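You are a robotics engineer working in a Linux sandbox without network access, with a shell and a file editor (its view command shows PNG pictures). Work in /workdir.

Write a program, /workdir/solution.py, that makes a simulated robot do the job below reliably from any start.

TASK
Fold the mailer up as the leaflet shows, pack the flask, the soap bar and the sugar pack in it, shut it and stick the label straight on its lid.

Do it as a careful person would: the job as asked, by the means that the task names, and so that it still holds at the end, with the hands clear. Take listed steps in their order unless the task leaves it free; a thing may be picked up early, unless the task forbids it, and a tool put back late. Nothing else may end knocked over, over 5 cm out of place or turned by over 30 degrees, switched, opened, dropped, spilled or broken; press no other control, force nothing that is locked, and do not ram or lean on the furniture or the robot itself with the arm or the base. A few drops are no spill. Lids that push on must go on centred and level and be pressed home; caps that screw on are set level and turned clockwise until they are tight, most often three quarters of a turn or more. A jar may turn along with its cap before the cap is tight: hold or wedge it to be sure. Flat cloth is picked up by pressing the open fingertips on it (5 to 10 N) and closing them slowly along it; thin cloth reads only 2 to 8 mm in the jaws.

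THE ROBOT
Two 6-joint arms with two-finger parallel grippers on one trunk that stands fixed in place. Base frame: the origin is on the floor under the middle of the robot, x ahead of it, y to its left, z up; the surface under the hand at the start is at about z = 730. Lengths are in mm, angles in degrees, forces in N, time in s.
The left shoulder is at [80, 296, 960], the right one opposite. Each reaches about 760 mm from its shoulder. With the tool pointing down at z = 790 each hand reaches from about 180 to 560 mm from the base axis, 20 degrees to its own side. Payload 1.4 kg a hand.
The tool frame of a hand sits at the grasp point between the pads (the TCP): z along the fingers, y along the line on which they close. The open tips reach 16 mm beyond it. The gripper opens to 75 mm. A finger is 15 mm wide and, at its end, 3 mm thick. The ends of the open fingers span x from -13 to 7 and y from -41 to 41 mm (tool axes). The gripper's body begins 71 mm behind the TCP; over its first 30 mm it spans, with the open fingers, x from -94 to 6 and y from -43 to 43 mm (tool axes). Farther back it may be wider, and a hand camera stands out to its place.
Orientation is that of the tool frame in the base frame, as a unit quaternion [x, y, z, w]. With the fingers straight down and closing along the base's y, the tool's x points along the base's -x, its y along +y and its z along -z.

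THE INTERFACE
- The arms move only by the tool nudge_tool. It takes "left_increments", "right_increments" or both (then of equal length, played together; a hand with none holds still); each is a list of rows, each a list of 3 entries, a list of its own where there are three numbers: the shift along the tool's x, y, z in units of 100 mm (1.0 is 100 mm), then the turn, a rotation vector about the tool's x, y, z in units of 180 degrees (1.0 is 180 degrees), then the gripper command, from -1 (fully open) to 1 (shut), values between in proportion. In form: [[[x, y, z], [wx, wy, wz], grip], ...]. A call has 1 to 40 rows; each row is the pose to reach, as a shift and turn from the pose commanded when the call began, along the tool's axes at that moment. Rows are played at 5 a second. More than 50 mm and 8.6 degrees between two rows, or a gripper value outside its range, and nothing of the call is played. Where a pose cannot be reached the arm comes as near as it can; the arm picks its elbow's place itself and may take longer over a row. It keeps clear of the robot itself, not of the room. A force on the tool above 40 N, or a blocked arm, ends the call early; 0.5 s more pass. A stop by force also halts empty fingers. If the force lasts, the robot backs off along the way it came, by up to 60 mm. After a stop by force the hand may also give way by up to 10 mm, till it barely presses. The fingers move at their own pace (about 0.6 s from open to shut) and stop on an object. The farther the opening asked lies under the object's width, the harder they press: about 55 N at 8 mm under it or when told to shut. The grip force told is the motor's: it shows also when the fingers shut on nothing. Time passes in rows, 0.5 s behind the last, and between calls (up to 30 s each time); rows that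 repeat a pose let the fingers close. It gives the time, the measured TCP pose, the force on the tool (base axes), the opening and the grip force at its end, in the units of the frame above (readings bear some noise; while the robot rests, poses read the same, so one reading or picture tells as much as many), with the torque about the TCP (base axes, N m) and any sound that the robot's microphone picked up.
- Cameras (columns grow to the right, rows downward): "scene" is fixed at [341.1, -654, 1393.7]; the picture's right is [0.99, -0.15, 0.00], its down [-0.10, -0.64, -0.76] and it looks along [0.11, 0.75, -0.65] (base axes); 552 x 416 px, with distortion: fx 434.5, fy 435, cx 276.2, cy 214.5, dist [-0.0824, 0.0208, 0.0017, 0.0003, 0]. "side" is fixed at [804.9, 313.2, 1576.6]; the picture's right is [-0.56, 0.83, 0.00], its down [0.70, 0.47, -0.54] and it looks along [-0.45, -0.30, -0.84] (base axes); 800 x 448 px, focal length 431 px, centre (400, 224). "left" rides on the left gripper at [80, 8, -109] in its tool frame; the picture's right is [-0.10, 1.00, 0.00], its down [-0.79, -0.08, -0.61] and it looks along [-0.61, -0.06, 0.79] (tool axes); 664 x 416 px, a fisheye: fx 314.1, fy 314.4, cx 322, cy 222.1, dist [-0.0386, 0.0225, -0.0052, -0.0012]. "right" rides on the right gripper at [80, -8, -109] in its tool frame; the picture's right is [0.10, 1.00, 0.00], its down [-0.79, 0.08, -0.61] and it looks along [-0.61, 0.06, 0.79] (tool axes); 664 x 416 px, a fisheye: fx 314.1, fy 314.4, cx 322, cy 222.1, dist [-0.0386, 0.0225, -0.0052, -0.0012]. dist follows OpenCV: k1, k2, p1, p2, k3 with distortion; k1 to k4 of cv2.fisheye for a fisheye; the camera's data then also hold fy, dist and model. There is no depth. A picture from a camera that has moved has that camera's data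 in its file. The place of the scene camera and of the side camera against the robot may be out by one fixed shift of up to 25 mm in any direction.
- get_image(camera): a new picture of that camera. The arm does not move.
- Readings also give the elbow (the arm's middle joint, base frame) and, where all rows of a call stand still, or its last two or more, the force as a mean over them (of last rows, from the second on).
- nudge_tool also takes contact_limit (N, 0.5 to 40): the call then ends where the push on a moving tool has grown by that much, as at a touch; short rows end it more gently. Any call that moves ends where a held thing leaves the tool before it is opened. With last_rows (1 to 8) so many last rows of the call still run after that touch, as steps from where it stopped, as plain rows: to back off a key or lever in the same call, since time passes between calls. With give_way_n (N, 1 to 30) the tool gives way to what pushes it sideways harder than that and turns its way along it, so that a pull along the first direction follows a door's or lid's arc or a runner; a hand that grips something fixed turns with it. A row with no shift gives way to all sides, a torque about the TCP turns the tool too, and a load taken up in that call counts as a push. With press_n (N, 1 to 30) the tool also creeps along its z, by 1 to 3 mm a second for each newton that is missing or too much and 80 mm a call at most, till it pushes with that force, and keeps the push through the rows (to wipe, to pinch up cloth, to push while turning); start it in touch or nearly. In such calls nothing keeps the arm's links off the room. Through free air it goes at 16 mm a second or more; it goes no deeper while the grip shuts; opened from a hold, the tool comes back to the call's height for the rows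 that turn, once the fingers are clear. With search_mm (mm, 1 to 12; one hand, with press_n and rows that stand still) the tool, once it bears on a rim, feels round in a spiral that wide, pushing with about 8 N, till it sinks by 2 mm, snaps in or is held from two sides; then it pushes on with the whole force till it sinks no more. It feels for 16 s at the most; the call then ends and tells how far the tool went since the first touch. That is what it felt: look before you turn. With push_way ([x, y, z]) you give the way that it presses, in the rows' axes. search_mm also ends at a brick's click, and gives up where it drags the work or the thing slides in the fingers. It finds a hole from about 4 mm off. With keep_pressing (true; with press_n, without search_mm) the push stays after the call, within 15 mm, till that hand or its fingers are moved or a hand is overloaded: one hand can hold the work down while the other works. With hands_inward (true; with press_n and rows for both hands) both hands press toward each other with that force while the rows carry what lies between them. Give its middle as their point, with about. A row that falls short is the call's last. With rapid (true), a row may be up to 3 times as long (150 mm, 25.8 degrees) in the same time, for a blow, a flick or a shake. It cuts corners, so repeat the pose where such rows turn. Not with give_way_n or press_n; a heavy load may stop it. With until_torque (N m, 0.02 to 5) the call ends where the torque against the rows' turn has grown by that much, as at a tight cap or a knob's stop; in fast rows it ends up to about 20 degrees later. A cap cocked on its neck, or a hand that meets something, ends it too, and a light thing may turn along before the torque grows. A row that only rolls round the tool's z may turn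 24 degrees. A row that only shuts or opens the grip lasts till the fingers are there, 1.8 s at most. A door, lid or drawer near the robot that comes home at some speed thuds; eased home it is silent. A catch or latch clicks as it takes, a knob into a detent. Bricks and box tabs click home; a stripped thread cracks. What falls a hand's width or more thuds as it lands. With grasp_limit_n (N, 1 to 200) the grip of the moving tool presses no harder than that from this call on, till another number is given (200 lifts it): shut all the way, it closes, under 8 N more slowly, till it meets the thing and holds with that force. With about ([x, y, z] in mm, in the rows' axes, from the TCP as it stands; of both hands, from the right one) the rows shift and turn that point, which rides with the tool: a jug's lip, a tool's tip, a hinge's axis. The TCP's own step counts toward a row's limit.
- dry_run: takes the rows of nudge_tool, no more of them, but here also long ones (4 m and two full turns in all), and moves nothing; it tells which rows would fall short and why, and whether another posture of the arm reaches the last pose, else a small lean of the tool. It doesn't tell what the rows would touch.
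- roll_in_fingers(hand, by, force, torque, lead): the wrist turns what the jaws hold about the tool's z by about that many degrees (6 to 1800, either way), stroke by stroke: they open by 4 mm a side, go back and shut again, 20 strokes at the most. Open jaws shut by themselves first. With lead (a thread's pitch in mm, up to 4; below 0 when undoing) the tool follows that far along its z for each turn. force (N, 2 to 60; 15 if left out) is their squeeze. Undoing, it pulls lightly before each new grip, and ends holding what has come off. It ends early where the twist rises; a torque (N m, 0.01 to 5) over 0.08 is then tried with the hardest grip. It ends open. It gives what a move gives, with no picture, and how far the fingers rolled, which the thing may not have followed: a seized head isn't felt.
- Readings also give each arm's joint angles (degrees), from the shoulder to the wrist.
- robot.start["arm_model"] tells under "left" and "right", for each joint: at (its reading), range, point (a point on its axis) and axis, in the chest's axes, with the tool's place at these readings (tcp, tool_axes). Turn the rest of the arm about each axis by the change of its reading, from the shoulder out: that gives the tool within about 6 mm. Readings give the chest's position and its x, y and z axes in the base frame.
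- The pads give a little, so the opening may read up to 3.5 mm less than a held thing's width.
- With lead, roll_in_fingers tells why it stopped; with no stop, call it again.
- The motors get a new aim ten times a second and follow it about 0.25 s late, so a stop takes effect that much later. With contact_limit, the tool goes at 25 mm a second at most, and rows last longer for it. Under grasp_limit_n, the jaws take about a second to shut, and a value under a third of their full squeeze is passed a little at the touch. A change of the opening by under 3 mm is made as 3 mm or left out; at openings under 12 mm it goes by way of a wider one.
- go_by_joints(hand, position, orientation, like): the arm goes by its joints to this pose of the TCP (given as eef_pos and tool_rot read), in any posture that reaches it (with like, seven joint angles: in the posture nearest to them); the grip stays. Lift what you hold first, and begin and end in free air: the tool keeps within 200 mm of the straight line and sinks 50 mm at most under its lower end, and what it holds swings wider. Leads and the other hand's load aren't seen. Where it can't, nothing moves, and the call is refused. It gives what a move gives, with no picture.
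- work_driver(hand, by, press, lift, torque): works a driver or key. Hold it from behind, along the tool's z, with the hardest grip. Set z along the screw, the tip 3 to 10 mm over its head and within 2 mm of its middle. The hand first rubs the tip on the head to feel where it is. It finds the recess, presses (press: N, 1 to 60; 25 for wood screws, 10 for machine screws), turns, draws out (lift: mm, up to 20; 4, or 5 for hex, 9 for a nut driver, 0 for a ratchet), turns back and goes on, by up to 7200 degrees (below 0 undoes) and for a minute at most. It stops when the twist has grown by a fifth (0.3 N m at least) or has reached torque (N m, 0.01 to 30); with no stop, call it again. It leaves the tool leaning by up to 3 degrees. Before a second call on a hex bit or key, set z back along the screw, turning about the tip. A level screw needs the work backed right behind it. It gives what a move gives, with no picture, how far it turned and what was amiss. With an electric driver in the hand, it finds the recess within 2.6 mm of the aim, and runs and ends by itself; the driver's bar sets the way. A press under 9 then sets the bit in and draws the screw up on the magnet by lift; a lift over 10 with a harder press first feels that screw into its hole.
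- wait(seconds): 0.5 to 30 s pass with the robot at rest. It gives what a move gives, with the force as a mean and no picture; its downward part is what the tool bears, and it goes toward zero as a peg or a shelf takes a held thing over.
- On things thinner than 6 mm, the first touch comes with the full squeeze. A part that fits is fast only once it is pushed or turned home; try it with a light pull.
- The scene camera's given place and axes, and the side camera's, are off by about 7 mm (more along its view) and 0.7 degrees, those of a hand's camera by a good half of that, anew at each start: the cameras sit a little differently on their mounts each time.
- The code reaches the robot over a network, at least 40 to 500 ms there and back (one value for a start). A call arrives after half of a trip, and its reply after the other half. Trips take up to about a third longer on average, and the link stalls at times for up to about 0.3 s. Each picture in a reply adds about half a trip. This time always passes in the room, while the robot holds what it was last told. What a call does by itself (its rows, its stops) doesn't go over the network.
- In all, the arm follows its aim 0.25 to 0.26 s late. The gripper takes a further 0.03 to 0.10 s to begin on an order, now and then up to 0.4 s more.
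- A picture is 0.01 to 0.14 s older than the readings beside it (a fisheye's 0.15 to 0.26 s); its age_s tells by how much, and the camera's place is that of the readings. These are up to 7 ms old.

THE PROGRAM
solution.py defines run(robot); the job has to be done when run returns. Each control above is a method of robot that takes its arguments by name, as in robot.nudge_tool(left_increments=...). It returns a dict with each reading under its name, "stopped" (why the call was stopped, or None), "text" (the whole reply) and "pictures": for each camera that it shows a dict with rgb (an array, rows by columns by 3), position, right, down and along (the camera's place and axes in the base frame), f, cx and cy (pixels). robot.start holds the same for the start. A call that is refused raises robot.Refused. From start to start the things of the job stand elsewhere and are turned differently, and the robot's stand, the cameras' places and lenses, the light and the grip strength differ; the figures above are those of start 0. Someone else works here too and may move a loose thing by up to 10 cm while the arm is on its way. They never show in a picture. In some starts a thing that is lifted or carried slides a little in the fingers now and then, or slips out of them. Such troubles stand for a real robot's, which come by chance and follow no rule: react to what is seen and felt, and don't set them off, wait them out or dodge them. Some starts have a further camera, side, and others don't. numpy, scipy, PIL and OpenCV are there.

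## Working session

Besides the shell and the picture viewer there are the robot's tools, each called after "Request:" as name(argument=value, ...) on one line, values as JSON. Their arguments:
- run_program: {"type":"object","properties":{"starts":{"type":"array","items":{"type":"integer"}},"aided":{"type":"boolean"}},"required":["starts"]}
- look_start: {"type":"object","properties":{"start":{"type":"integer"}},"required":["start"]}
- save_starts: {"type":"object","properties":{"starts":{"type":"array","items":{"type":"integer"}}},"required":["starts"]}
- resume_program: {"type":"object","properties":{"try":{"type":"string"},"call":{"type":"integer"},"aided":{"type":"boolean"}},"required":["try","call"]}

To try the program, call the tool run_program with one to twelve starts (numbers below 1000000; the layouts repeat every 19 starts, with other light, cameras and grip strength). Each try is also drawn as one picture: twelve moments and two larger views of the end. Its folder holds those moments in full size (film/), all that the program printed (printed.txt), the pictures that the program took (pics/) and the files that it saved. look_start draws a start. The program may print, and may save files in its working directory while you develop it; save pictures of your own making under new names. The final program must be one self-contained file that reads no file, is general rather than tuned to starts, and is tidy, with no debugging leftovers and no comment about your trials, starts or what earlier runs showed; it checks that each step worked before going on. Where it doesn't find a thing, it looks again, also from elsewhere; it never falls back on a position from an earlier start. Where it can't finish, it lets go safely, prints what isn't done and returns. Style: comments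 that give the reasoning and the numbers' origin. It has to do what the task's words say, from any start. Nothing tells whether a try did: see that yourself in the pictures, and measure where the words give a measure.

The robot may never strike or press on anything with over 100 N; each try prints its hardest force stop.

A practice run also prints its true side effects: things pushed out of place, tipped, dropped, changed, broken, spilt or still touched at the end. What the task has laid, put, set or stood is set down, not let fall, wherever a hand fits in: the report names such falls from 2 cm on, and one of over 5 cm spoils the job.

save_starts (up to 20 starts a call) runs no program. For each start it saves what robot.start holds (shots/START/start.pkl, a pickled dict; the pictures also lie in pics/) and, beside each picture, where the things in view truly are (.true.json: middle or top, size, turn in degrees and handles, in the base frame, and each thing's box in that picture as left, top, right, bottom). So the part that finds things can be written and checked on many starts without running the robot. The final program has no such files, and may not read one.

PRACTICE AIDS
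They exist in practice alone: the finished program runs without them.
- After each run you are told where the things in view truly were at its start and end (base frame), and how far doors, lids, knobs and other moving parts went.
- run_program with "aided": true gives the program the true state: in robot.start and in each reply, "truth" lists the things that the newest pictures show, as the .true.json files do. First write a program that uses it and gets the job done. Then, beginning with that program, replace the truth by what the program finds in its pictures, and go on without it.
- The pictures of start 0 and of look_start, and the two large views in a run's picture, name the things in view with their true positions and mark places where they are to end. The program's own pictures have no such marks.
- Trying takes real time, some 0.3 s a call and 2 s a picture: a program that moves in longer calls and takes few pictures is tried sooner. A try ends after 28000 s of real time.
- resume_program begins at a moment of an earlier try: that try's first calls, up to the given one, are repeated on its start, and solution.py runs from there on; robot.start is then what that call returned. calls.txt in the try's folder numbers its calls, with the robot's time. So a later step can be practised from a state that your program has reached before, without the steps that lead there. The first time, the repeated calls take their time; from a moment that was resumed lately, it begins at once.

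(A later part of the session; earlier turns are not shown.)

Request:
resume_program(try="041_start12", call=241, aided=true)

```text
start 12: the program ran to its end; ended at 732 s after 58 calls; force stops 0; side effects: po box right back ear is still touched; picture: runs/042_start12/film.png
truly, at the start (base frame, mm): mailer middle [333.0, 29.0, 731.0], turned -96.0 degrees; flask middle [311.0, 352.0, 740.0], turned 73.0 degrees; mailer inside top [337.0, 28.0, 733.0], turned -96.0 degrees; soap bar middle [614.0, 364.0, 740.0], turned 105.0 degrees; sugar pack middle [465.0, 290.0, 740.0], turned -25.0 degrees; label middle [519.0, -341.0, 805.0], turned -88.0 degrees; mailer left inner wall middle [355.0, 231.0, 731.0], turned to 0.0 degrees (shut 90.0, open 0.0); mailer right front ear middle [231.0, -87.0, 731.0], turned to -0.0 degrees (shut 90.0, open 0.0); mailer right outer wall middle [318.0, -106.0, 731.0], turned to -0.0 degrees (shut 90.0, open 0.0); mailer front wall middle [243.0, 38.0, 731.0], turned to 0.0 degrees (shut 90.0, open 0.0); mailer left wall top middle [351.0, 197.0, 731.0], turned to 0.0 degrees (shut 90.0, open 0.0); mailer right wall top middle [315.0, -140.0, 731.0], turned to 0.0 degrees (shut 90.0, open 0.0); mailer right inner wall middle [311.0, -174.0, 731.0], turned to 0.0 degrees (shut 90.0, open 0.0); mailer left outer wall middle [347.0, 163.0, 731.0], turned to -0.0 degrees (shut 90.0, open 0.0); mailer right back ear middle [408.0, -106.0, 731.0], turned to 0.0 degrees (shut 90.0, open 0.0); mailer back wall middle [423.0, 19.0, 731.0], turned to -0.0 degrees (shut 90.0, open 0.0)
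truly, at the end (base frame, mm): mailer middle [361.0, 2.0, 732.0], turned -95.0 degrees; flask middle [311.0, 352.0, 740.0], turned 73.0 degrees; mailer inside top [365.0, 1.0, 733.0], turned -95.0 degrees; soap bar middle [614.0, 364.0, 740.0], turned 105.0 degrees; sugar pack middle [465.0, 290.0, 740.0], turned -25.0 degrees; label middle [519.0, -341.0, 805.0], turned -88.0 degrees; mailer right back ear middle [423.0, -104.0, 769.0], turned to 90.7 degrees (shut 90.0, open 0.0); mailer left front ear middle [309.0, 133.0, 761.0], turned to -1.4 degrees (shut 90.0, open 0.0); mailer left outer wall middle [373.0, 136.0, 732.0], turned to 0.2 degrees (shut 90.0, open 0.0); mailer right outer wall middle [348.0, -133.0, 732.0], turned to 0.0 degrees (shut 90.0, open 0.0); mailer left wall top middle [377.0, 171.0, 732.0], turned to -1.6 degrees (shut 90.0, open 0.0); mailer left back ear middle [443.0, 101.0, 769.0], turned to 75.3 degrees (shut 90.0, open 0.0); mailer front wall middle [298.0, 8.0, 762.0], turned to 81.6 degrees (shut 90.0, open 0.0); mailer right wall top middle [345.0, -167.0, 732.0], turned to 1.2 degrees (shut 90.0, open 0.0); mailer right lid wing middle [513.0, -128.0, 792.0], turned to 0.2 degrees (shut 90.0, open 0.0); mailer back wall middle [447.0, -6.0, 747.0], turned to 30.2 degrees (shut 90.0, open 0.0)
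truly, parts that move: mailer left inner wall turns from 90 (shut) to 0 (open) degrees: 0 at the start, -0.2 to 45.6 on the way, 12.5 at the end; mailer right front ear turns from 90 (shut) to 0 (open) degrees: -0 at the start, -6 to 10 on the way, 1.1 at the end; mailer right outer wall turns from 90 (shut) to 0 (open) degrees: -0 at the start, -0.9 to 0.2 on the way, 0 at the end; mailer front wall turns from 90 (shut) to 0 (open) degrees: 0 at the start, 0 to 138.5 on the way, 81.6 at the end; mailer left wall top turns from 90 (shut) to 0 (open) degrees: 0 at the start, -5.2 to 1.9 on the way, -1.6 at the end; mailer right wall top turns from 90 (shut) to 0 (open) degrees: 0 at the start, -0.2 to 3 on the way, 1.2 at the end; mailer right inner wall turns from 90 (shut) to 0 (open) degrees: 0 at the start, 0 to 39.2 on the way, 15 at the end; mailer left outer wall turns from 90 (shut) to 0 (open) degrees: -0 at the start, -0 to 0.5 on the way, 0.2 at the end
```

```bash
cd /workdir && cat runs/042_start12/log.txt | cut -c1-260
```

```text
[241] the left front ear (7, (45, 0)) 1.0
[243] r [73.   5.  13.1][47.4  4.8 27.5] f0.0 M[369.0, 6.0, 732.0] -92.0 t0 fw=81.7 lbe=75.3 rbe=77.6 rfe=-0.8 riw=15.0
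[244] r [70.3  9.8  5.4][44.9  9.4 20.2] f0.0 M[369.0, 6.0, 731.0] -92.0 t0 fw=81.7 lbe=75.3 rbe=77.6 rfe=-0.8 riw=15.0
[245] r [71.9  8.6  3.3][46.6  8.3 17.7] f0.2 M[369.0, 6.0, 731.0] -92.0 t0 fw=81.7 lbe=75.3 rbe=77.6 rfe=-0.8 riw=15.0
[247] look left 211 488 [384.1   7.1 -92.5] {} M[369.0, 6.0, 731.0] -92.0 t0 fw=81.7 lfe=-0.8 rbe=77.6 rfe=-0.8 riw=15.0
[248] l [-119.3 -111.4   31.9][-119.3 -111.4   31.9] f28.8 M[369.0, 6.0, 731.0] -92.0 t0 fw=81.7 lfe=-0.8 rbe=77.6 rfe=-0.8 riw=15.0
[249] l [-65.3 -56.9  42.8][-65.3 -56.9  42.8] f28.1 M[369.0, 6.0, 731.0] -92.0 t0 fw=110.8 lfe=0.7 lwt=0.6 rbe=77.6 rfe=-0.8 riw=15.0
[250] l [-135.4  -78.3   86.1][-135.4  -78.3   86.1] f28.3 M[369.0, 6.0, 731.0] -92.0 t0 fw=81.7 lfe=1.4 liw=18.7 lwt=0.6 rbe=77.6 rfe=-0.8
[251] look left 282 513 [382.7   7.4 -92.8] {'left front ear': 84} M[369.0, 6.0, 731.0] -92.0 t0 fw=81.7 lfe=1.4 liw=18.7 lwt=0.6 rbe=77.6 rfe=-0.8
[253] r [68.9  8.1  4.2][43.5  7.6 19. ] f0.1 M[369.0, 6.0, 731.0] -92.0 t0 fw=81.7 lbe=75.3 rbe=77.6 rfe=-0.8 riw=15.0
[254] r [106.3   9.8  86.6][ 80.9   9.1 101.4] f0.1 M[369.0, 6.0, 731.0] -92.0 t0 fw=81.7 lbe=75.3 rbe=77.6 rfe=-0.8 riw=15.0
[254] the right front ear (7, (45, 0)) 1.0
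[257] l [-38.2 -10.8  22.5][-64.  -11.1   7. ] f0.0 M[369.0, 6.0, 731.0] -92.0 t0 fw=81.7 lbe=75.3 lfe=1.4 liw=18.7 lwt=0.6 rbe=77.6 rfe=-0.8
[258] l [-34.5  -3.9  19.8][-59.7  -3.8   3.9] f0.1 M[369.0, 6.0, 731.0] -92.0 t0 fw=81.7 lbe=75.3 lfe=1.4 liw=18.7 lwt=0.6 rbe=77.6 rfe=-0.8
[259] l [-36.6  -4.9  17.5][-61.7  -4.8   2.1] f0.2 M[369.0, 5.0, 731.0] -92.0 t0 fw=81.7 lbe=75.3 lfe=1.4 liw=18.7 lwt=0.6 rbe=77.6 rfe=-0.8
[261] look right 257 504 [384.4   8.5 -92.6] {} M[369.0, 5.0, 731.0] -92.0 t0 fw=81.7 lbe=75.3 lfe=1.4 liw=18.7 lwt=0.6 rfe=-0.8
[262] r [126.5 -97.8  34.9][126.5 -97.8  34.9] f0.2 M[369.0, 5.0, 731.0] -92.0 t0 fw=81.7 lbe=75.3 lfe=1.4 lwt=0.6 rfe=-0.8 riw=15.0
[263] r [105.3 -54.   55.1][105.3 -54.   55.1] f1.9 M[370.0, 5.0, 732.0] -92.0 t0 fw=105.2 lbe=75.3 lfe=1.4 low=0.4 lwt=0.6 rfe=10.0 riw=15.0 row=-0.9 rwt=1.4
[264] r [143.2 -69.1  88.8][143.2 -69.1  88.8] f0.1 M[370.0, 5.0, 731.0] -92.0 t0 fw=81.7 lbe=75.3 lfe=-1.4 low=0.5 lwt=0.6 rfe=1.1 riw=15.0 rwt=1.3
[265] look right 304 512 [383.3   9.2 -92.3] {'right front ear': 84} M[370.0, 5.0, 731.0] -92.0 t0 fw=81.7 lbe=75.3 lfe=-1.4 low=0.5 lwt=0.6 rfe=1.1 riw=15.0 rwt=1.3
[267] l [-31.6  -4.7  19.6][-56.7  -4.3   3.6] f0.0 M[370.0, 5.0, 731.0] -92.0 t0 fw=81.7 lbe=75.3 lfe=-1.4 liw=18.7 low=0.5 lwt=0.6 rbe=77.6 rfe=1.1
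[268] l [-74.2  -4.4  94.2][-99.7  -4.1  78.3] f0.1 M[370.0, 5.0, 732.0] -92.0 t0 fw=81.7 lbe=75.3 lfe=-1.4 liw=18.7 llw=0.5 low=0.5 lwt=0.6 rbe=77.6
[268] MARK frontears
[268] the back wall (0, (0, 38)) 0.2
[270] l [-34.3 -14.6  11.9][-33.9  15.5  10.9] f0.1 M[370.0, 5.0, 732.0] -92.0 t0 fw=81.7 lbe=75.3 lfe=-1.4 liw=18.7 low=0.5 lwt=0.6 rbe=77.6 rfe=1.1
[271] l [-34.1 -14.    5.7][-33.7  15.7   4.7] f0.0 M[370.0, 5.0, 731.0] -92.0 t0 fw=81.7 lbe=75.3 lfe=-1.4 liw=18.7 low=0.5 lwt=0.6 rbe=77.6 rfe=1.1
[272] l [-35.7 -14.5   4.3][-35.3  15.2   3.2] f0.2 M[370.0, 5.0, 731.0] -92.0 t0 fw=81.7 lbe=75.3 lfe=-1.4 liw=18.7 low=0.5 lwt=0.6 rbe=77.6 rfe=1.1
[274] look right 177 360 [384.7   7.3 -92.6] {} M[370.0, 5.0, 731.0] -92.0 t0 fw=81.7 lbe=75.3 lfe=-1.4 low=0.5 lwt=0.6 rbe=77.6 rwt=1.3
[275] r [120.4  89.4  81.7][70.8 89.4 82.2] f0.0 M[370.0, 5.0, 731.0] -92.0 t0 fw=81.7 lbe=75.3 lfe=-1.4 low=0.5 lwt=0.6 rbe=77.6 rwt=1.3
[276] r [120.4  90.   59.4][70.8 89.9 60.1] f0.0 M[370.0, 5.0, 731.0] -92.0 t0 fw=81.7 lbe=75.3 lfe=-1.4 low=0.5 lwt=0.6 rbe=77.6 rwt=1.3
[277] r [122.8  86.5  29.6][73.2 86.5 29.6] f0.0 M[370.0, 5.0, 731.0] -92.0 t0 fw=81.7 lbe=75.3 lfe=-1.4 low=0.5 lwt=0.6 rbe=77.6 rwt=1.3
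[278] r [101.   85.2  26.7][98.4 85.2 26.7] f13.6 M[370.0, 5.0, 731.0] -92.0 t0 fw=81.7 lbe=75.3 lfe=-1.4 low=0.5 lwt=0.6 rbe=90.2 rwt=1.3
[279] r [107.   54.5  33.9][104.4  54.6  34. ] f10.8 M[363.0, 2.0, 731.0] -97.0 t0 bw=30.4 fw=81.6 lbe=75.3 lfe=-1.4 low=0.5 rbe=90.2 riw=15.0 rwt=1.2
[280] r [106.8  52.9  32.7][104.6  53.   32.7] f56.2 M[363.0, 2.0, 731.0] -97.0 t0 bw=30.7 fw=81.6 lbe=75.3 lfe=-1.4 low=0.5 rbe=90.3 riw=15.0 rwt=1.2
[281] l [-31.7 -19.3   5.8][-31.2  10.5   4.3] f0.0 M[363.0, 2.0, 731.0] -97.0 t0 bw=30.7 fw=81.6 lbe=75.3 lfe=-1.4 low=0.5 rbe=90.3 riw=15.0 rwt=1.2
[282] l [-76.2 -10.7  77.2][-75.9  19.4  76.4] f0.0 M[362.0, 2.0, 732.0] -96.0 t0 bw=30.5 lbe=75.3 lfe=-1.4 low=0.4 lwt=0.6 rbe=90.3 riw=15.0 rwt=1.2
[283] look left 230 392 [377.1   6.3 -96.3] {'back': 91, 'right back ear': 90} M[362.0, 2.0, 732.0] -96.0 t0 bw=30.5 lbe=75.3 lfe=-1.4 low=0.4 lwt=0.6 rbe=90.3 riw=15.0 rwt=1.2
[283] MARK back
[283] the left side (48, 30, -5) 1.0
[285] look left 389 535 [378.7   8.3 -96. ] {} M[362.0, 2.0, 732.0] -96.0 t0 bw=30.5 liw=18.7 low=0.4 lwt=0.6 rbe=90.4 rfe=1.1 riw=15.0 rwt=1.2
[286] l [-231.8  -18.4   23.1][-231.8  -18.4   23.1] f0.0 M[361.0, 2.0, 732.0] -96.0 t0 bw=30.5 lfe=-1.4 liw=16.9 rbe=90.5 riw=15.0 rwt=1.2
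[287] l [-233.4  -14.3    9.6][-233.4  -14.3    9.6] f0.3 M[361.0, 2.0, 732.0] -96.0 t0 bw=30.5 liw=8.4 lwt=-3.4 rbe=90.5 rfe=1.1 riw=15.0 rwt=1.2
[288] l [-233.1  -13.5    3.7][-233.1  -13.5    3.7] f0.0 M[361.0, 2.0, 732.0] -96.0 t0 bw=30.5 liw=4.8 low=0.4 lwt=-5.2 rbe=90.6 rfe=1.1 riw=15.0 rwt=1.2
[289] l [-233.1  -13.5    3.5][-233.1  -13.5    3.5] f0.0 M[361.0, 2.0, 732.0] -96.0 t0 bw=30.5 liw=4.8 low=0.4 lwt=-5.2 rbe=90.6 rfe=1.1 riw=15.0 rwt=1.2
[290] l [-232.1  -13.7    4.1][-232.4  -13.7    3.9] f1.6 M[361.0, 2.0, 732.0] -96.0 t0 bw=30.4 liw=4.8 low=0.4 lwt=-5.2 rbe=90.6 rfe=1.1 riw=15.0 rwt=1.2
[291] l [-196.8  -17.1   10.7][-196.8  -17.1   10.7] f0.1 M[361.0, 2.0, 732.0] -96.0 t0 bw=30.4 lfe=-1.4 liw=12.5 lwt=-1.6 rbe=90.7 riw=15.0 rwt=1.2
[292] l [-166.5  -14.3   33.6][-166.5  -14.3   33.6] f0.0 M[361.0, 2.0, 732.0] -96.0 t0 bw=30.4 lbe=75.3 lfe=-1.4 liw=12.5 lwt=-1.6 rbe=90.6 rwt=1.2
[293] l [-131.3  -13.4   62.8][-150.6  -14.2   34.2] f0.1 M[361.0, 2.0, 732.0] -96.0 t0 bw=30.4 lbe=75.3 lfe=-1.4 liw=12.5 lwt=-1.6 rbe=90.6 rwt=1.2
[294] l [-96.9 -16.5  78.1][-125.3  -17.5   34.3] f0.1 M[361.0, 2.0, 732.0] -95.0 t0 bw=30.3 lbe=75.3 lfe=-1.4 liw=12.5 lwt=-1.6 rbe=90.6 rwt=1.2
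[295] l [-67.  -16.   83.7][-97.8 -17.   34.3] f0.1 M[361.0, 2.0, 732.0] -95.0 t0 bw=30.3 fw=81.6 lbe=75.3 lfe=-1.4 lwt=-1.6 rbe=90.6 rwt=1.2
[296] l [-52.6 -14.2  64.4][-96.2 -14.3  25.9] f0.1 M[361.0, 2.0, 732.0] -95.0 t0 bw=30.3 fw=81.6 lbe=75.3 lfe=-1.4 lwt=-1.6 rbe=90.6 rwt=1.2
[297] l [-59.6 -15.8  36.2][-94.7 -15.4  23.1] f0.1 M[361.0, 2.0, 732.0] -95.0 t0 bw=30.3 fw=81.6 lbe=75.3 lfe=-1.4 lwt=-1.6 rbe=90.7 rwt=1.2
[298] l [-72.8 -13.4  30.5][-93.1 -13.2  27.6] f0.0 M[361.0, 2.0, 732.0] -95.0 t0 bw=30.2 fw=81.6 lbe=75.3 lfe=-1.4 lwt=-1.6 rbe=90.7 rwt=1.2
[299] l [-80.8 -12.7  26.7][-90.1 -12.5  26.4] f0.0 M[361.0, 2.0, 732.0] -95.0 t0 bw=30.2 fw=81.6 lbe=75.3 lfe=-1.4 lwt=-1.6 rbe=90.7 rwt=1.2
[299] MARK end
```

```bash
cd /workdir && python3 - <<'E'
s=open('src/bot.py').read()
old=s[s.index("    def anchor(self"):s.index("    def picture(self")]
new='''    def anchor(self, hand):
        """Rows count from the robot's last command, which is not known at the start or after a stop.
        A move by the joints, to where the hand already is, sets it."""
        arm = self.arms[hand]
        T = arm.read_pose(arm.goal)
        self.robot.go_by_joints(hand=hand, position=T[:3, 3].tolist(), like=np.insert(arm.goal, 2, 0).tolist(),
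                                orientation=Rotation.from_matrix(T[:3, :3]).as_quat().tolist())
        arm.told, arm.adrift = arm.goal, False
        self.read(self.robot.wait(seconds=0.5))

'''
s=s.replace(old,new)
s=s.replace("            arm.told = arm.q                # the robot now holds the pose that it has got to\n","            arm.told, arm.adrift = arm.q, True          # the robot now holds the pose that it has got to\n")
s=s.replace("""        opening = arm.opening if opening is None else opening
        start, end = arm.goal, arm.solve(T)
""","""        if arm.adrift:
            self.anchor(hand)
        opening = arm.opening if opening is None else opening
        start, end = arm.goal, arm.solve(T)
""")
open('src/bot.py','w').write(s)
s=open('src/arm.py').read()
s=s.replace("        self.goal = self.at.copy() ","        self.adrift = True                  # the command is only roughly known\n        self.goal = self.at.copy() ")
open('src/arm.py','w').write(s)
s=open('src/fold.py').read()
old=s[s.index("    # ------------------------------------------------------------ one hand holds the blank down"):s.index("    # ------------------------------------------------------------ rolling a side")]
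new='''    # ------------------------------------------------------------ pinching a panel that stands

    def pinch_pose(self, name, spot, heading, flip, angles=None):
        """The pads on this spot of a panel, with the fingers pointing along this heading in the flat blank.
        Flip (1 or -1) picks the side of the camera."""
        P = panel_poses(self.tracker.M, {**self.tracker.angles, **(angles or {})})[name]
        y, z = np.array([0, 0, flip]), np.array([cos(heading), sin(heading), 0])
        return P @ pose([*spot, CARD / 2], np.array([np.cross(y, z), y, z]).T) @ pose([0, 0, -8])

    def pinch(self, hand, place, opening=40, force=40):
        """Close the jaws on card at the pose that place() gives once the hand has had a look."""
        self.travel(hand, place() @ pose([0, 0, -65]), opening)
        self.look(hand, moved=2)
        T = place()
        self.creep(hand, T, -40 * T[:3, 2])
        self.go(hand, T, opening=[0], grasp_limit_n=force, speed=10, hold=4)
        if self.arms[hand].width < 1:
            raise Failure(f'the {hand} hand has missed the card')

    def let_go(self, hand, opening=35, back=65):
        T = self.arms[hand].true_pose(self.arms[hand].goal, 0)
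        self.go(hand, T, opening=[opening], speed=10)
        self.go(hand, T @ pose([0, 0, -back]))

    def fold_front_ear(self, side):
        """One hand holds the standing wall, which would else tip inwards and jam the ear on the floor.
        The other's shut fingers sweep the ear round to its stop at 135 degrees."""
        name, s, holder = side + ' front ear', SIDES[side], other(side)

        def hold(X, pitch):
            return self.pinch_pose('front', (-s * X, -104), 90 - s * pitch, s)

        def path(bearing, pitch):
            R = upright(-90 + s * bearing, pitch)
            return [self.against(name, {name: angle}, (s * 136, -98), R) for angle in (-25, 0, 25, 50, 75, 100, 120, 135, 150)]

        def rating(held, sweep):
            T, poses = hold(*held), path(*sweep)
            return min(self.rate(holder, [(T, 40), (T @ pose([0, 0, -65]), 40)], cards=[self.card()] * 2),
                       self.rate(side, [(T, 0) for T in poses[::2] + [pose(45 * UP) @ poses[0]]], self.posture(holder, T, 3)))

        held, sweep = self.choose([(held, (bearing, pitch)) for pitch in (25, 10) for bearing in (90, 60, 120, 30)
                                   for held in ((55, 25), (70, 10))], rating, f'the {name}')
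        self.park(side)
        self.pinch(holder, lambda: hold(*held))
        self.travel(side, pose(45 * UP) @ path(*sweep)[0], 0)
        self.look(side, moved=3)
        poses = path(*sweep)
        self.go(side, poses[0], hold=0)
        self.go(side, *poses[1:], speed=8, hold=4)
        self.go(side, *poses[-2:1:-1], pose(50 * UP) @ poses[2], speed=12)
        self.look(side, moved=3, changed={name: sprung(140)})
        self.let_go(holder)

    def raise_back(self):
        """The right hand takes the standing right back ear and swings the back wall up by it, in as many
        strokes as the wrist's reach calls for. It ends holding the wall upright and the blank in place."""
        name = 'right back ear'

        def place(slant, angle):
            return self.pinch_pose(name, (138, 86), 180 + slant, 1, {name: 88, 'back': angle})

        def rating(slant, top):
            keys = [(place(slant, rest) @ pose([0, 0, -65]), 45), (place(slant, rest), 45), (place(slant, top), 3)]
            return self.rate('right', keys, cards=[self.card(), self.card(), self.card({'back': top})]) + (top - 90) / 100

        self.park('left')
        for _ in range(6):
            rest = max(self.tracker.angles['back'], 0)
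            # Past a slant of 52 degrees to the wall the palm meets the lid; past a pitch of 38 the camera the front wall.
            slant, top = self.choose([(slant, slant + pitch) for slant in range(52, 0, -6) for pitch in (38, 33)
                                      if slant - rest < 35], rating, 'the back wall')
            self.pinch('right', lambda: place(slant, rest), 45)
            self.go('right', *[place(slant, angle) for angle in np.linspace(rest, top, 7)[1:]], speed=8)
            if top > 84:
                self.go('right', place(slant, top), push=-6 * UP)
                self.look('left', moved=4, changed={'back': top, name: 88})
                return
            self.let_go('right')
            self.look('right', moved=4, changed={'back': sprung(top)})
        raise Failure('the back wall does not come up')

'''
s=s.replace(old,new)
open('src/fold.py','w').write(s)
s=open('exp/common.py').read()
s=s.replace("a.push = np.zeros(6); a.straight = a.chain(STRAIGHT)","a.straight = a.chain(STRAIGHT); a.push = getattr(a, 'push', np.zeros(6)); a.adrift = getattr(a, 'adrift', True)")
open('exp/common.py','w').write(s)
E
python3 tools/build.py f2 41 end && python3 tools/mock.py 12 | tail -18
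```

```text
resume 041_start12 call 241
    held, sweep = self.choose([(held, (bearing, pitch)) for pitch in (25, 10) for bearing in (90, 60, 120, 30)
                               for held in ((55, 25), (70, 10))], rating, f'the {name}')
  File "solution.py", line 1180, in chosen
    o = choose(b, options, rating, what); b.robot.say(what, o, round(rating(*o), 2)); return o
  File "solution.py", line 900, in choose
    raise Failure(f'no hand can get at {what}')
sol.Failure: no hand can get at the left front ear
```

```bash
cd /workdir && cat >> tools/lib.py <<'E'
def up(b):
    b.__class__=globals().get('Packer',Folder); b.things=getattr(b,'things',{})
    for a in b.arms.values(): a.straight=a.chain(STRAIGHT); a.push=getattr(a,'push',np.zeros(6))
    return b
def why(b,hand,T,opening=0,beside=None,card=None,tip=None):
    a=b.arms[hand]; q=a.solve(T,0); read,true=b.posture(hand,T,opening,tip); free=true[2*len(ROUGH_FINGER):]
    v=dict(joint=a.leeway(q),plat=np.min(np.maximum(read[:,0]-168,read[:,2]-900)-read[:,3]),table=np.min(free[:,2]-free[:,3])-738)
    if beside is not None: v.update(guard=distance(read,beside[0])-35,arms=distance(true,beside[1])-15)
    if card is not None: v['card']=np.min(card.query(free[:,:3])[0]-free[:,3]-4)
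    for n,t in b.things.items(): v[n[:5]]=np.min(t.distance(true[:,:3])-true[:,3]-8)
    return f"{hand[0]} q{q.round().astype(int)} "+' '.join(f'{k}={x:.0f}' for k,x in v.items() if x<30)
E
python3 - <<'E'
import sys; sys.path.insert(0,'tools')
from lib import *
b=up(bot_from(41,'end'))
side='left'; name, s, holder = side + ' front ear', SIDES[side], other(side)
for X,p in ((55,25),(70,10),(70,30)):
    T=b.pinch_pose('front', (-s * X, -104), 90 - s * p, s)
    print(X,p,apply(inv(b.tracker.M)@T,[0,0,0]),(inv(b.tracker.M)@T)[:3,:3].T.round(2).tolist()); print(why(b,holder,T,40,card=b.card()))
    for be,pi in ((90,25),(60,25),(30,10)):
        R=upright(-90+s*be,pi)
        print('  ',be,pi,[why(b,side,b.against(name,{name:a},(s*136,-98),R),0,b.posture(holder,T,3)) for a in (-25,150)])
E
```

```text
55 25 [ 58.38 -66.95  53.14] [[0.91, 0.06, -0.42], [-0.0, -0.99, -0.15], [-0.42, 0.14, -0.9]]
r q[ 46  22 130   4  83 -43] 
   90 25 ['l q[ 28  16 139  18  69 -63] ', 'l q[ 33  26 121  23  70 -58] guard=-13 arms=4']
   60 25 ['l q[ 30  12 145   5  79 -31] joint=28', 'l q[ 35  22 128  11  80 -26] guard=-24 arms=-6']
   30 10 ['l q[ 36  20 132  21  92   2] plat=9 guard=18', 'l q[ 38  31 111  31  93   4] guard=-15 arms=6']
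70 10 [ 71.39 -67.04  53.76] [[0.98, 0.03, -0.17], [-0.0, -0.99, -0.15], [-0.17, 0.15, -0.97]]
r q[ 49  27 119  21  94 -41] 
   90 25 ['l q[ 28  16 139  18  69 -63] ', 'l q[ 33  26 121  23  70 -58] guard=-21 arms=-3']
   60 25 ['l q[ 30  12 145   5  79 -31] joint=28 guard=24', 'l q[ 35  22 128  11  80 -26] guard=-31 arms=-10']
   30 10 ['l q[ 36  20 132  21  92   2] plat=9 guard=-7 arms=17', 'l q[ 38  31 111  31  93   4] guard=-31 arms=-7']
70 30 [ 74.   -66.9   52.82] [[0.87, 0.08, -0.49], [-0.0, -0.99, -0.15], [-0.5, 0.13, -0.86]]
r q[ 42  19 136  -2  78 -46] 
   90 25 ['l q[ 28  16 139  18  69 -63] ', 'l q[ 33  26 121  23  70 -58] guard=11 arms=27']
   60 25 ['l q[ 30  12 145   5  79 -31] joint=28', 'l q[ 35  22 128  11  80 -26] guard=-1 arms=15']
   30 10 ['l q[ 36  20 132  21  92   2] plat=9', 'l q[ 38  31 111  31  93   4] guard=6 arms=26']
```

```bash
cd /workdir && sed -i 's/for held in ((55, 25), (70, 10))\]/for held in ((72, 34), (60, 25))]/; s/for pitch in (25, 10) for bearing in (90, 60, 120, 30)/for pitch in (30, 15) for bearing in (90, 60, 120, 30)/' src/fold.py && python3 tools/build.py f2 41 end && python3 tools/mock.py 12 | tail -18
```

```text
resume 041_start12 call 241
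[241] the left front ear ((72, 34), (90, 30)) 1.0
[259] the right front ear ((72, 34), (90, 30)) 1.0
[275] the back wall (4, 42) 0.17
[285] the back wall (16, 54) 0.64
[295] the back wall (28, 66) 0.76
[305] the back wall (34, 72) 0.82
[315] the back wall (40, 78) 0.88
[325] the back wall (40, 78) 0.88
  File "/workdir/tools/mock.py", line 34, in <module>
    try: g['experiment'](d); msg=f"mock ok, calls {d.n-g['N0']}, {time.time()-t:.0f} s"
  File "solution.py", line 1194, in experiment
    b.raise_back(); d.mark('back')
  File "solution.py", line 1062, in raise_back
    raise Failure('the back wall does not come up')
sol.Failure: the back wall does not come up
```

```bash
cd /workdir && python3 - <<'E'
import sys; sys.path.insert(0,'tools')
from lib import *
b=up(bot_from(41,'end'))
name='right back ear'
for ear in (88,75,60):
  print('ear',ear)
  def place(slant, angle): return b.pinch_pose(name, (138, 86), 180 + slant, 1, {name: ear, 'back': angle})
  for sl,rest in ((0,0),(10,0),(20,0),(30,0),(52,40),(52,90),(45,90)):
    T=place(sl,rest); print(sl,rest,why(b,'right',T,45,card=b.card({'back':rest})),'|',why(b,'right',T@pose([0,0,-65]),45,card=b.card({'back':rest})))
E
```

```text
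ear 88
0 0 r q[24 59 63 58 92 25] joint=28 | r q[24 54 56 69 92 25] joint=17
10 0 r q[23 74 36 79 88 23] joint=7 | r q[ 22  84   1 104  88  22] joint=-23
20 0 r q[ 22 104 -22 116  84  21] joint=-46 | r q[ 21 116 -59 141  84  20] joint=-83
30 0 r q[ 21 130 -70 147  81  18] joint=-94 table=10 card=-6 | r q[ 19 148 240 180  81  17] joint=-94 plat=-64 table=-4 card=-1
52 40 r q[25 65 51 74 87 23] joint=12 card=1 | r q[24 69 31 91 87 22] joint=-5
52 90 r q[ 39  29 128  -9 116  31] card=1 | r q[ 44  15 133   3 119  36] plat=25
45 90 r q[ 41  29 134 -20 121  30] card=14 | r q[ 47  15 140  -8 125  36] plat=15
ear 75
0 0 r q[19 53 75 46 80 21]  | r q[17 47 72 56 79 19] joint=30
10 0 r q[18 65 54 65 76 17] joint=21 | r q[16 64 43 78 76 15] joint=8
20 0 r q[18 92  5 99 73 13] joint=-19 | r q[ 15 101 -27 122  74  11] joint=-51
30 0 r q[ 17 120 -47 133  71   9] joint=-71 | r q[ 15 135 269 162  73   7] joint=-96 plat=29 table=17 card=28
52 40 r q[22 62 58 68 80 11] joint=18 card=-1 | r q[20 62 45 82 80  9] joint=4
52 90 r q[ 35  28 133 -16 107  16] card=-1 | r q[ 38  11 139  -5 109  19] 
45 90 r q[ 36  28 139 -29 110  16] card=5 | r q[ 40  11 147 -19 113  19] joint=26 plat=22
ear 60
0 0 r q[13 52 84 36 65 16]  | r q[ 9 45 83 46 64 11] 
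10 0 r q[13 63 65 56 62 10]  | r q[ 9 59 58 68 62  5] joint=18
20 0 r q[13 80 33 82 61  4] joint=4 | r q[  9  93  -4 109  62  -1] joint=-28
30 0 r q[ 13 114 -31 124  60  -2] joint=-55 table=17 card=22 | r q[ 10 129 -72 152  62  -6] joint=-96 table=26
52 40 r q[19 62 61 66 71 -4] joint=20 card=-1 | r q[16 61 48 80 72 -7] joint=6
52 90 r q[ 30  27 135 -19  95   0] card=-1 | r q[ 30  10 142  -9  95   1] 
45 90 r q[ 30  27 142 -34  95   0] card=0 | r q[ 31   9 151 -25  95   1] joint=22
```

```bash
cd /workdir && python3 - <<'E'
s=open('src/fold.py').read()
s=s.replace("180 + slant, 1, {name: 88, 'back': angle})","180 + slant, 1, {name: 72, 'back': angle})")
s=s.replace("""            # Past a slant of 52 degrees to the wall the palm meets the lid; past a pitch of 38 the camera the front wall.
            slant, top = self.choose([(slant, slant + pitch) for slant in range(52, 0, -6) for pitch in (38, 33)
                                      if slant - rest < 35], rating, 'the back wall')""","""            # Past a slant of 50 degrees to the wall the palm meets the lid; past a pitch of 45 the camera the front wall.
            slant, top = self.choose([(slant, min(slant + pitch, 91)) for slant in range(46, 0, -4) for pitch in (45, 40, 35)
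                                      if slant - rest < 30], rating, 'the back wall')""")
s=s.replace("""            return self.rate('right', keys, cards=[self.card(), self.card(), self.card({'back': top})]) + (top - 90) / 100""",
"""            return min(self.rate('right', keys, cards=[self.card(), self.card(), self.card({'back': top})]), 0.2) + top / 130""")
s=s.replace("changed={'back': top, name: 88}","changed={'back': top}")
open('src/fold.py','w').write(s)
E
python3 tools/build.py f2 41 end && python3 tools/mock.py 12 | tail -18
```

```text
resume 041_start12 call 241
[241] the left front ear ((72, 34), (90, 30)) 1.0
[259] the right front ear ((72, 34), (90, 30)) 1.0
[275] the back wall (10, 55) 0.62
[285] the back wall (34, 79) 0.81
[295] the back wall (42, 87) 0.87
[304] the left side (48, 30, -5) 1.0
mock ok, calls 79, 4 s
```

Request:
resume_program(try="041_start12", call=241, aided=true)

```text
start 12: the program ran to its end; ended at 821 s after 94 calls; force stops 0; side effects: po box right front ear is still touched; picture: runs/043_start12/film.png
truly, at the start (base frame, mm): mailer middle [333.0, 29.0, 731.0], turned -96.0 degrees; flask middle [311.0, 352.0, 740.0], turned 73.0 degrees; mailer inside top [337.0, 28.0, 733.0], turned -96.0 degrees; soap bar middle [614.0, 364.0, 740.0], turned 105.0 degrees; sugar pack middle [465.0, 290.0, 740.0], turned -25.0 degrees; label middle [519.0, -341.0, 805.0], turned -88.0 degrees; mailer left inner wall middle [355.0, 231.0, 731.0], turned to 0.0 degrees (shut 90.0, open 0.0); mailer right front ear middle [231.0, -87.0, 731.0], turned to -0.0 degrees (shut 90.0, open 0.0); mailer right outer wall middle [318.0, -106.0, 731.0], turned to -0.0 degrees (shut 90.0, open 0.0); mailer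 front wall middle [243.0, 38.0, 731.0], turned to 0.0 degrees (shut 90.0, open 0.0); mailer left wall top middle [351.0, 197.0, 731.0], turned to 0.0 degrees (shut 90.0, open 0.0); mailer right wall top middle [315.0, -140.0, 731.0], turned to 0.0 degrees (shut 90.0, open 0.0); mailer right inner wall middle [311.0, -174.0, 731.0], turned to 0.0 degrees (shut 90.0, open 0.0); mailer left outer wall middle [347.0, 163.0, 731.0], turned to -0.0 degrees (shut 90.0, open 0.0); mailer right back ear middle [408.0, -106.0, 731.0], turned to 0.0 degrees (shut 90.0, open 0.0); mailer back wall middle [423.0, 19.0, 731.0], turned to -0.0 degrees (shut 90.0, open 0.0)
truly, at the end (base frame, mm): mailer middle [353.0, -1.0, 750.0], turned -84.0 degrees; flask middle [311.0, 352.0, 740.0], turned 73.0 degrees; mailer inside top [357.0, 0.0, 750.0], turned -84.0 degrees; soap bar middle [614.0, 364.0, 740.0], turned 105.0 degrees; sugar pack middle [465.0, 290.0, 740.0], turned -25.0 degrees; label middle [519.0, -341.0, 805.0], turned -88.0 degrees; mailer right front ear middle [334.0, -115.0, 795.0], turned to 63.0 degrees (shut 90.0, open 0.0); mailer right outer wall middle [367.0, -135.0, 750.0], turned to 0.6 degrees (shut 90.0, open 0.0); mailer right wall top middle [370.0, -169.0, 750.0], turned to -0.4 degrees (shut 90.0, open 0.0); mailer right inner wall middle [376.0, -202.0, 758.0], turned to 14.7 degrees (shut 90.0, open 0.0); mailer right back ear middle [449.0, -97.0, 759.0], turned to 77.9 degrees (shut 90.0, open 0.0); mailer front wall middle [300.0, -6.0, 799.0], turned to 77.9 degrees (shut 90.0, open 0.0); mailer back wall middle [440.0, 9.0, 733.0], turned to 19.7 degrees (shut 90.0, open 0.0); mailer right lid wing middle [541.0, -97.0, 735.0], turned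 to 0.1 degrees (shut 90.0, open 0.0); mailer left front ear middle [314.0, 102.0, 795.0], turned to 76.6 degrees (shut 90.0, open 0.0); mailer lid middle [528.0, 18.0, 735.0], turned to -1.3 degrees (shut 90.0, open 0.0)
truly, parts that move: mailer left inner wall turns from 90 (shut) to 0 (open) degrees: 0 at the start, 0 to 18.7 on the way, 18.7 at the end; mailer right front ear turns from 90 (shut) to 0 (open) degrees: -0 at the start, -0.8 to 148 on the way, 63 at the end; mailer right outer wall turns from 90 (shut) to 0 (open) degrees: -0 at the start, -0 to 1.5 on the way, 0.6 at the end; mailer front wall turns from 90 (shut) to 0 (open) degrees: 0 at the start, 0 to 81.7 on the way, 77.9 at the end; mailer left wall top turns from 90 (shut) to 0 (open) degrees: 0 at the start, -0.2 to 0 on the way, -0.2 at the end; mailer right wall top turns from 90 (shut) to 0 (open) degrees: 0 at the start, -0.4 to 0 on the way, -0.4 at the end; mailer right inner wall turns from 90 (shut) to 0 (open) degrees: 0 at the start, 0 to 15 on the way, 14.7 at the end; mailer left outer wall turns from 90 (shut) to 0 (open) degrees: -0 at the start, -0 to 0.1 on the way, 0 at the end
```

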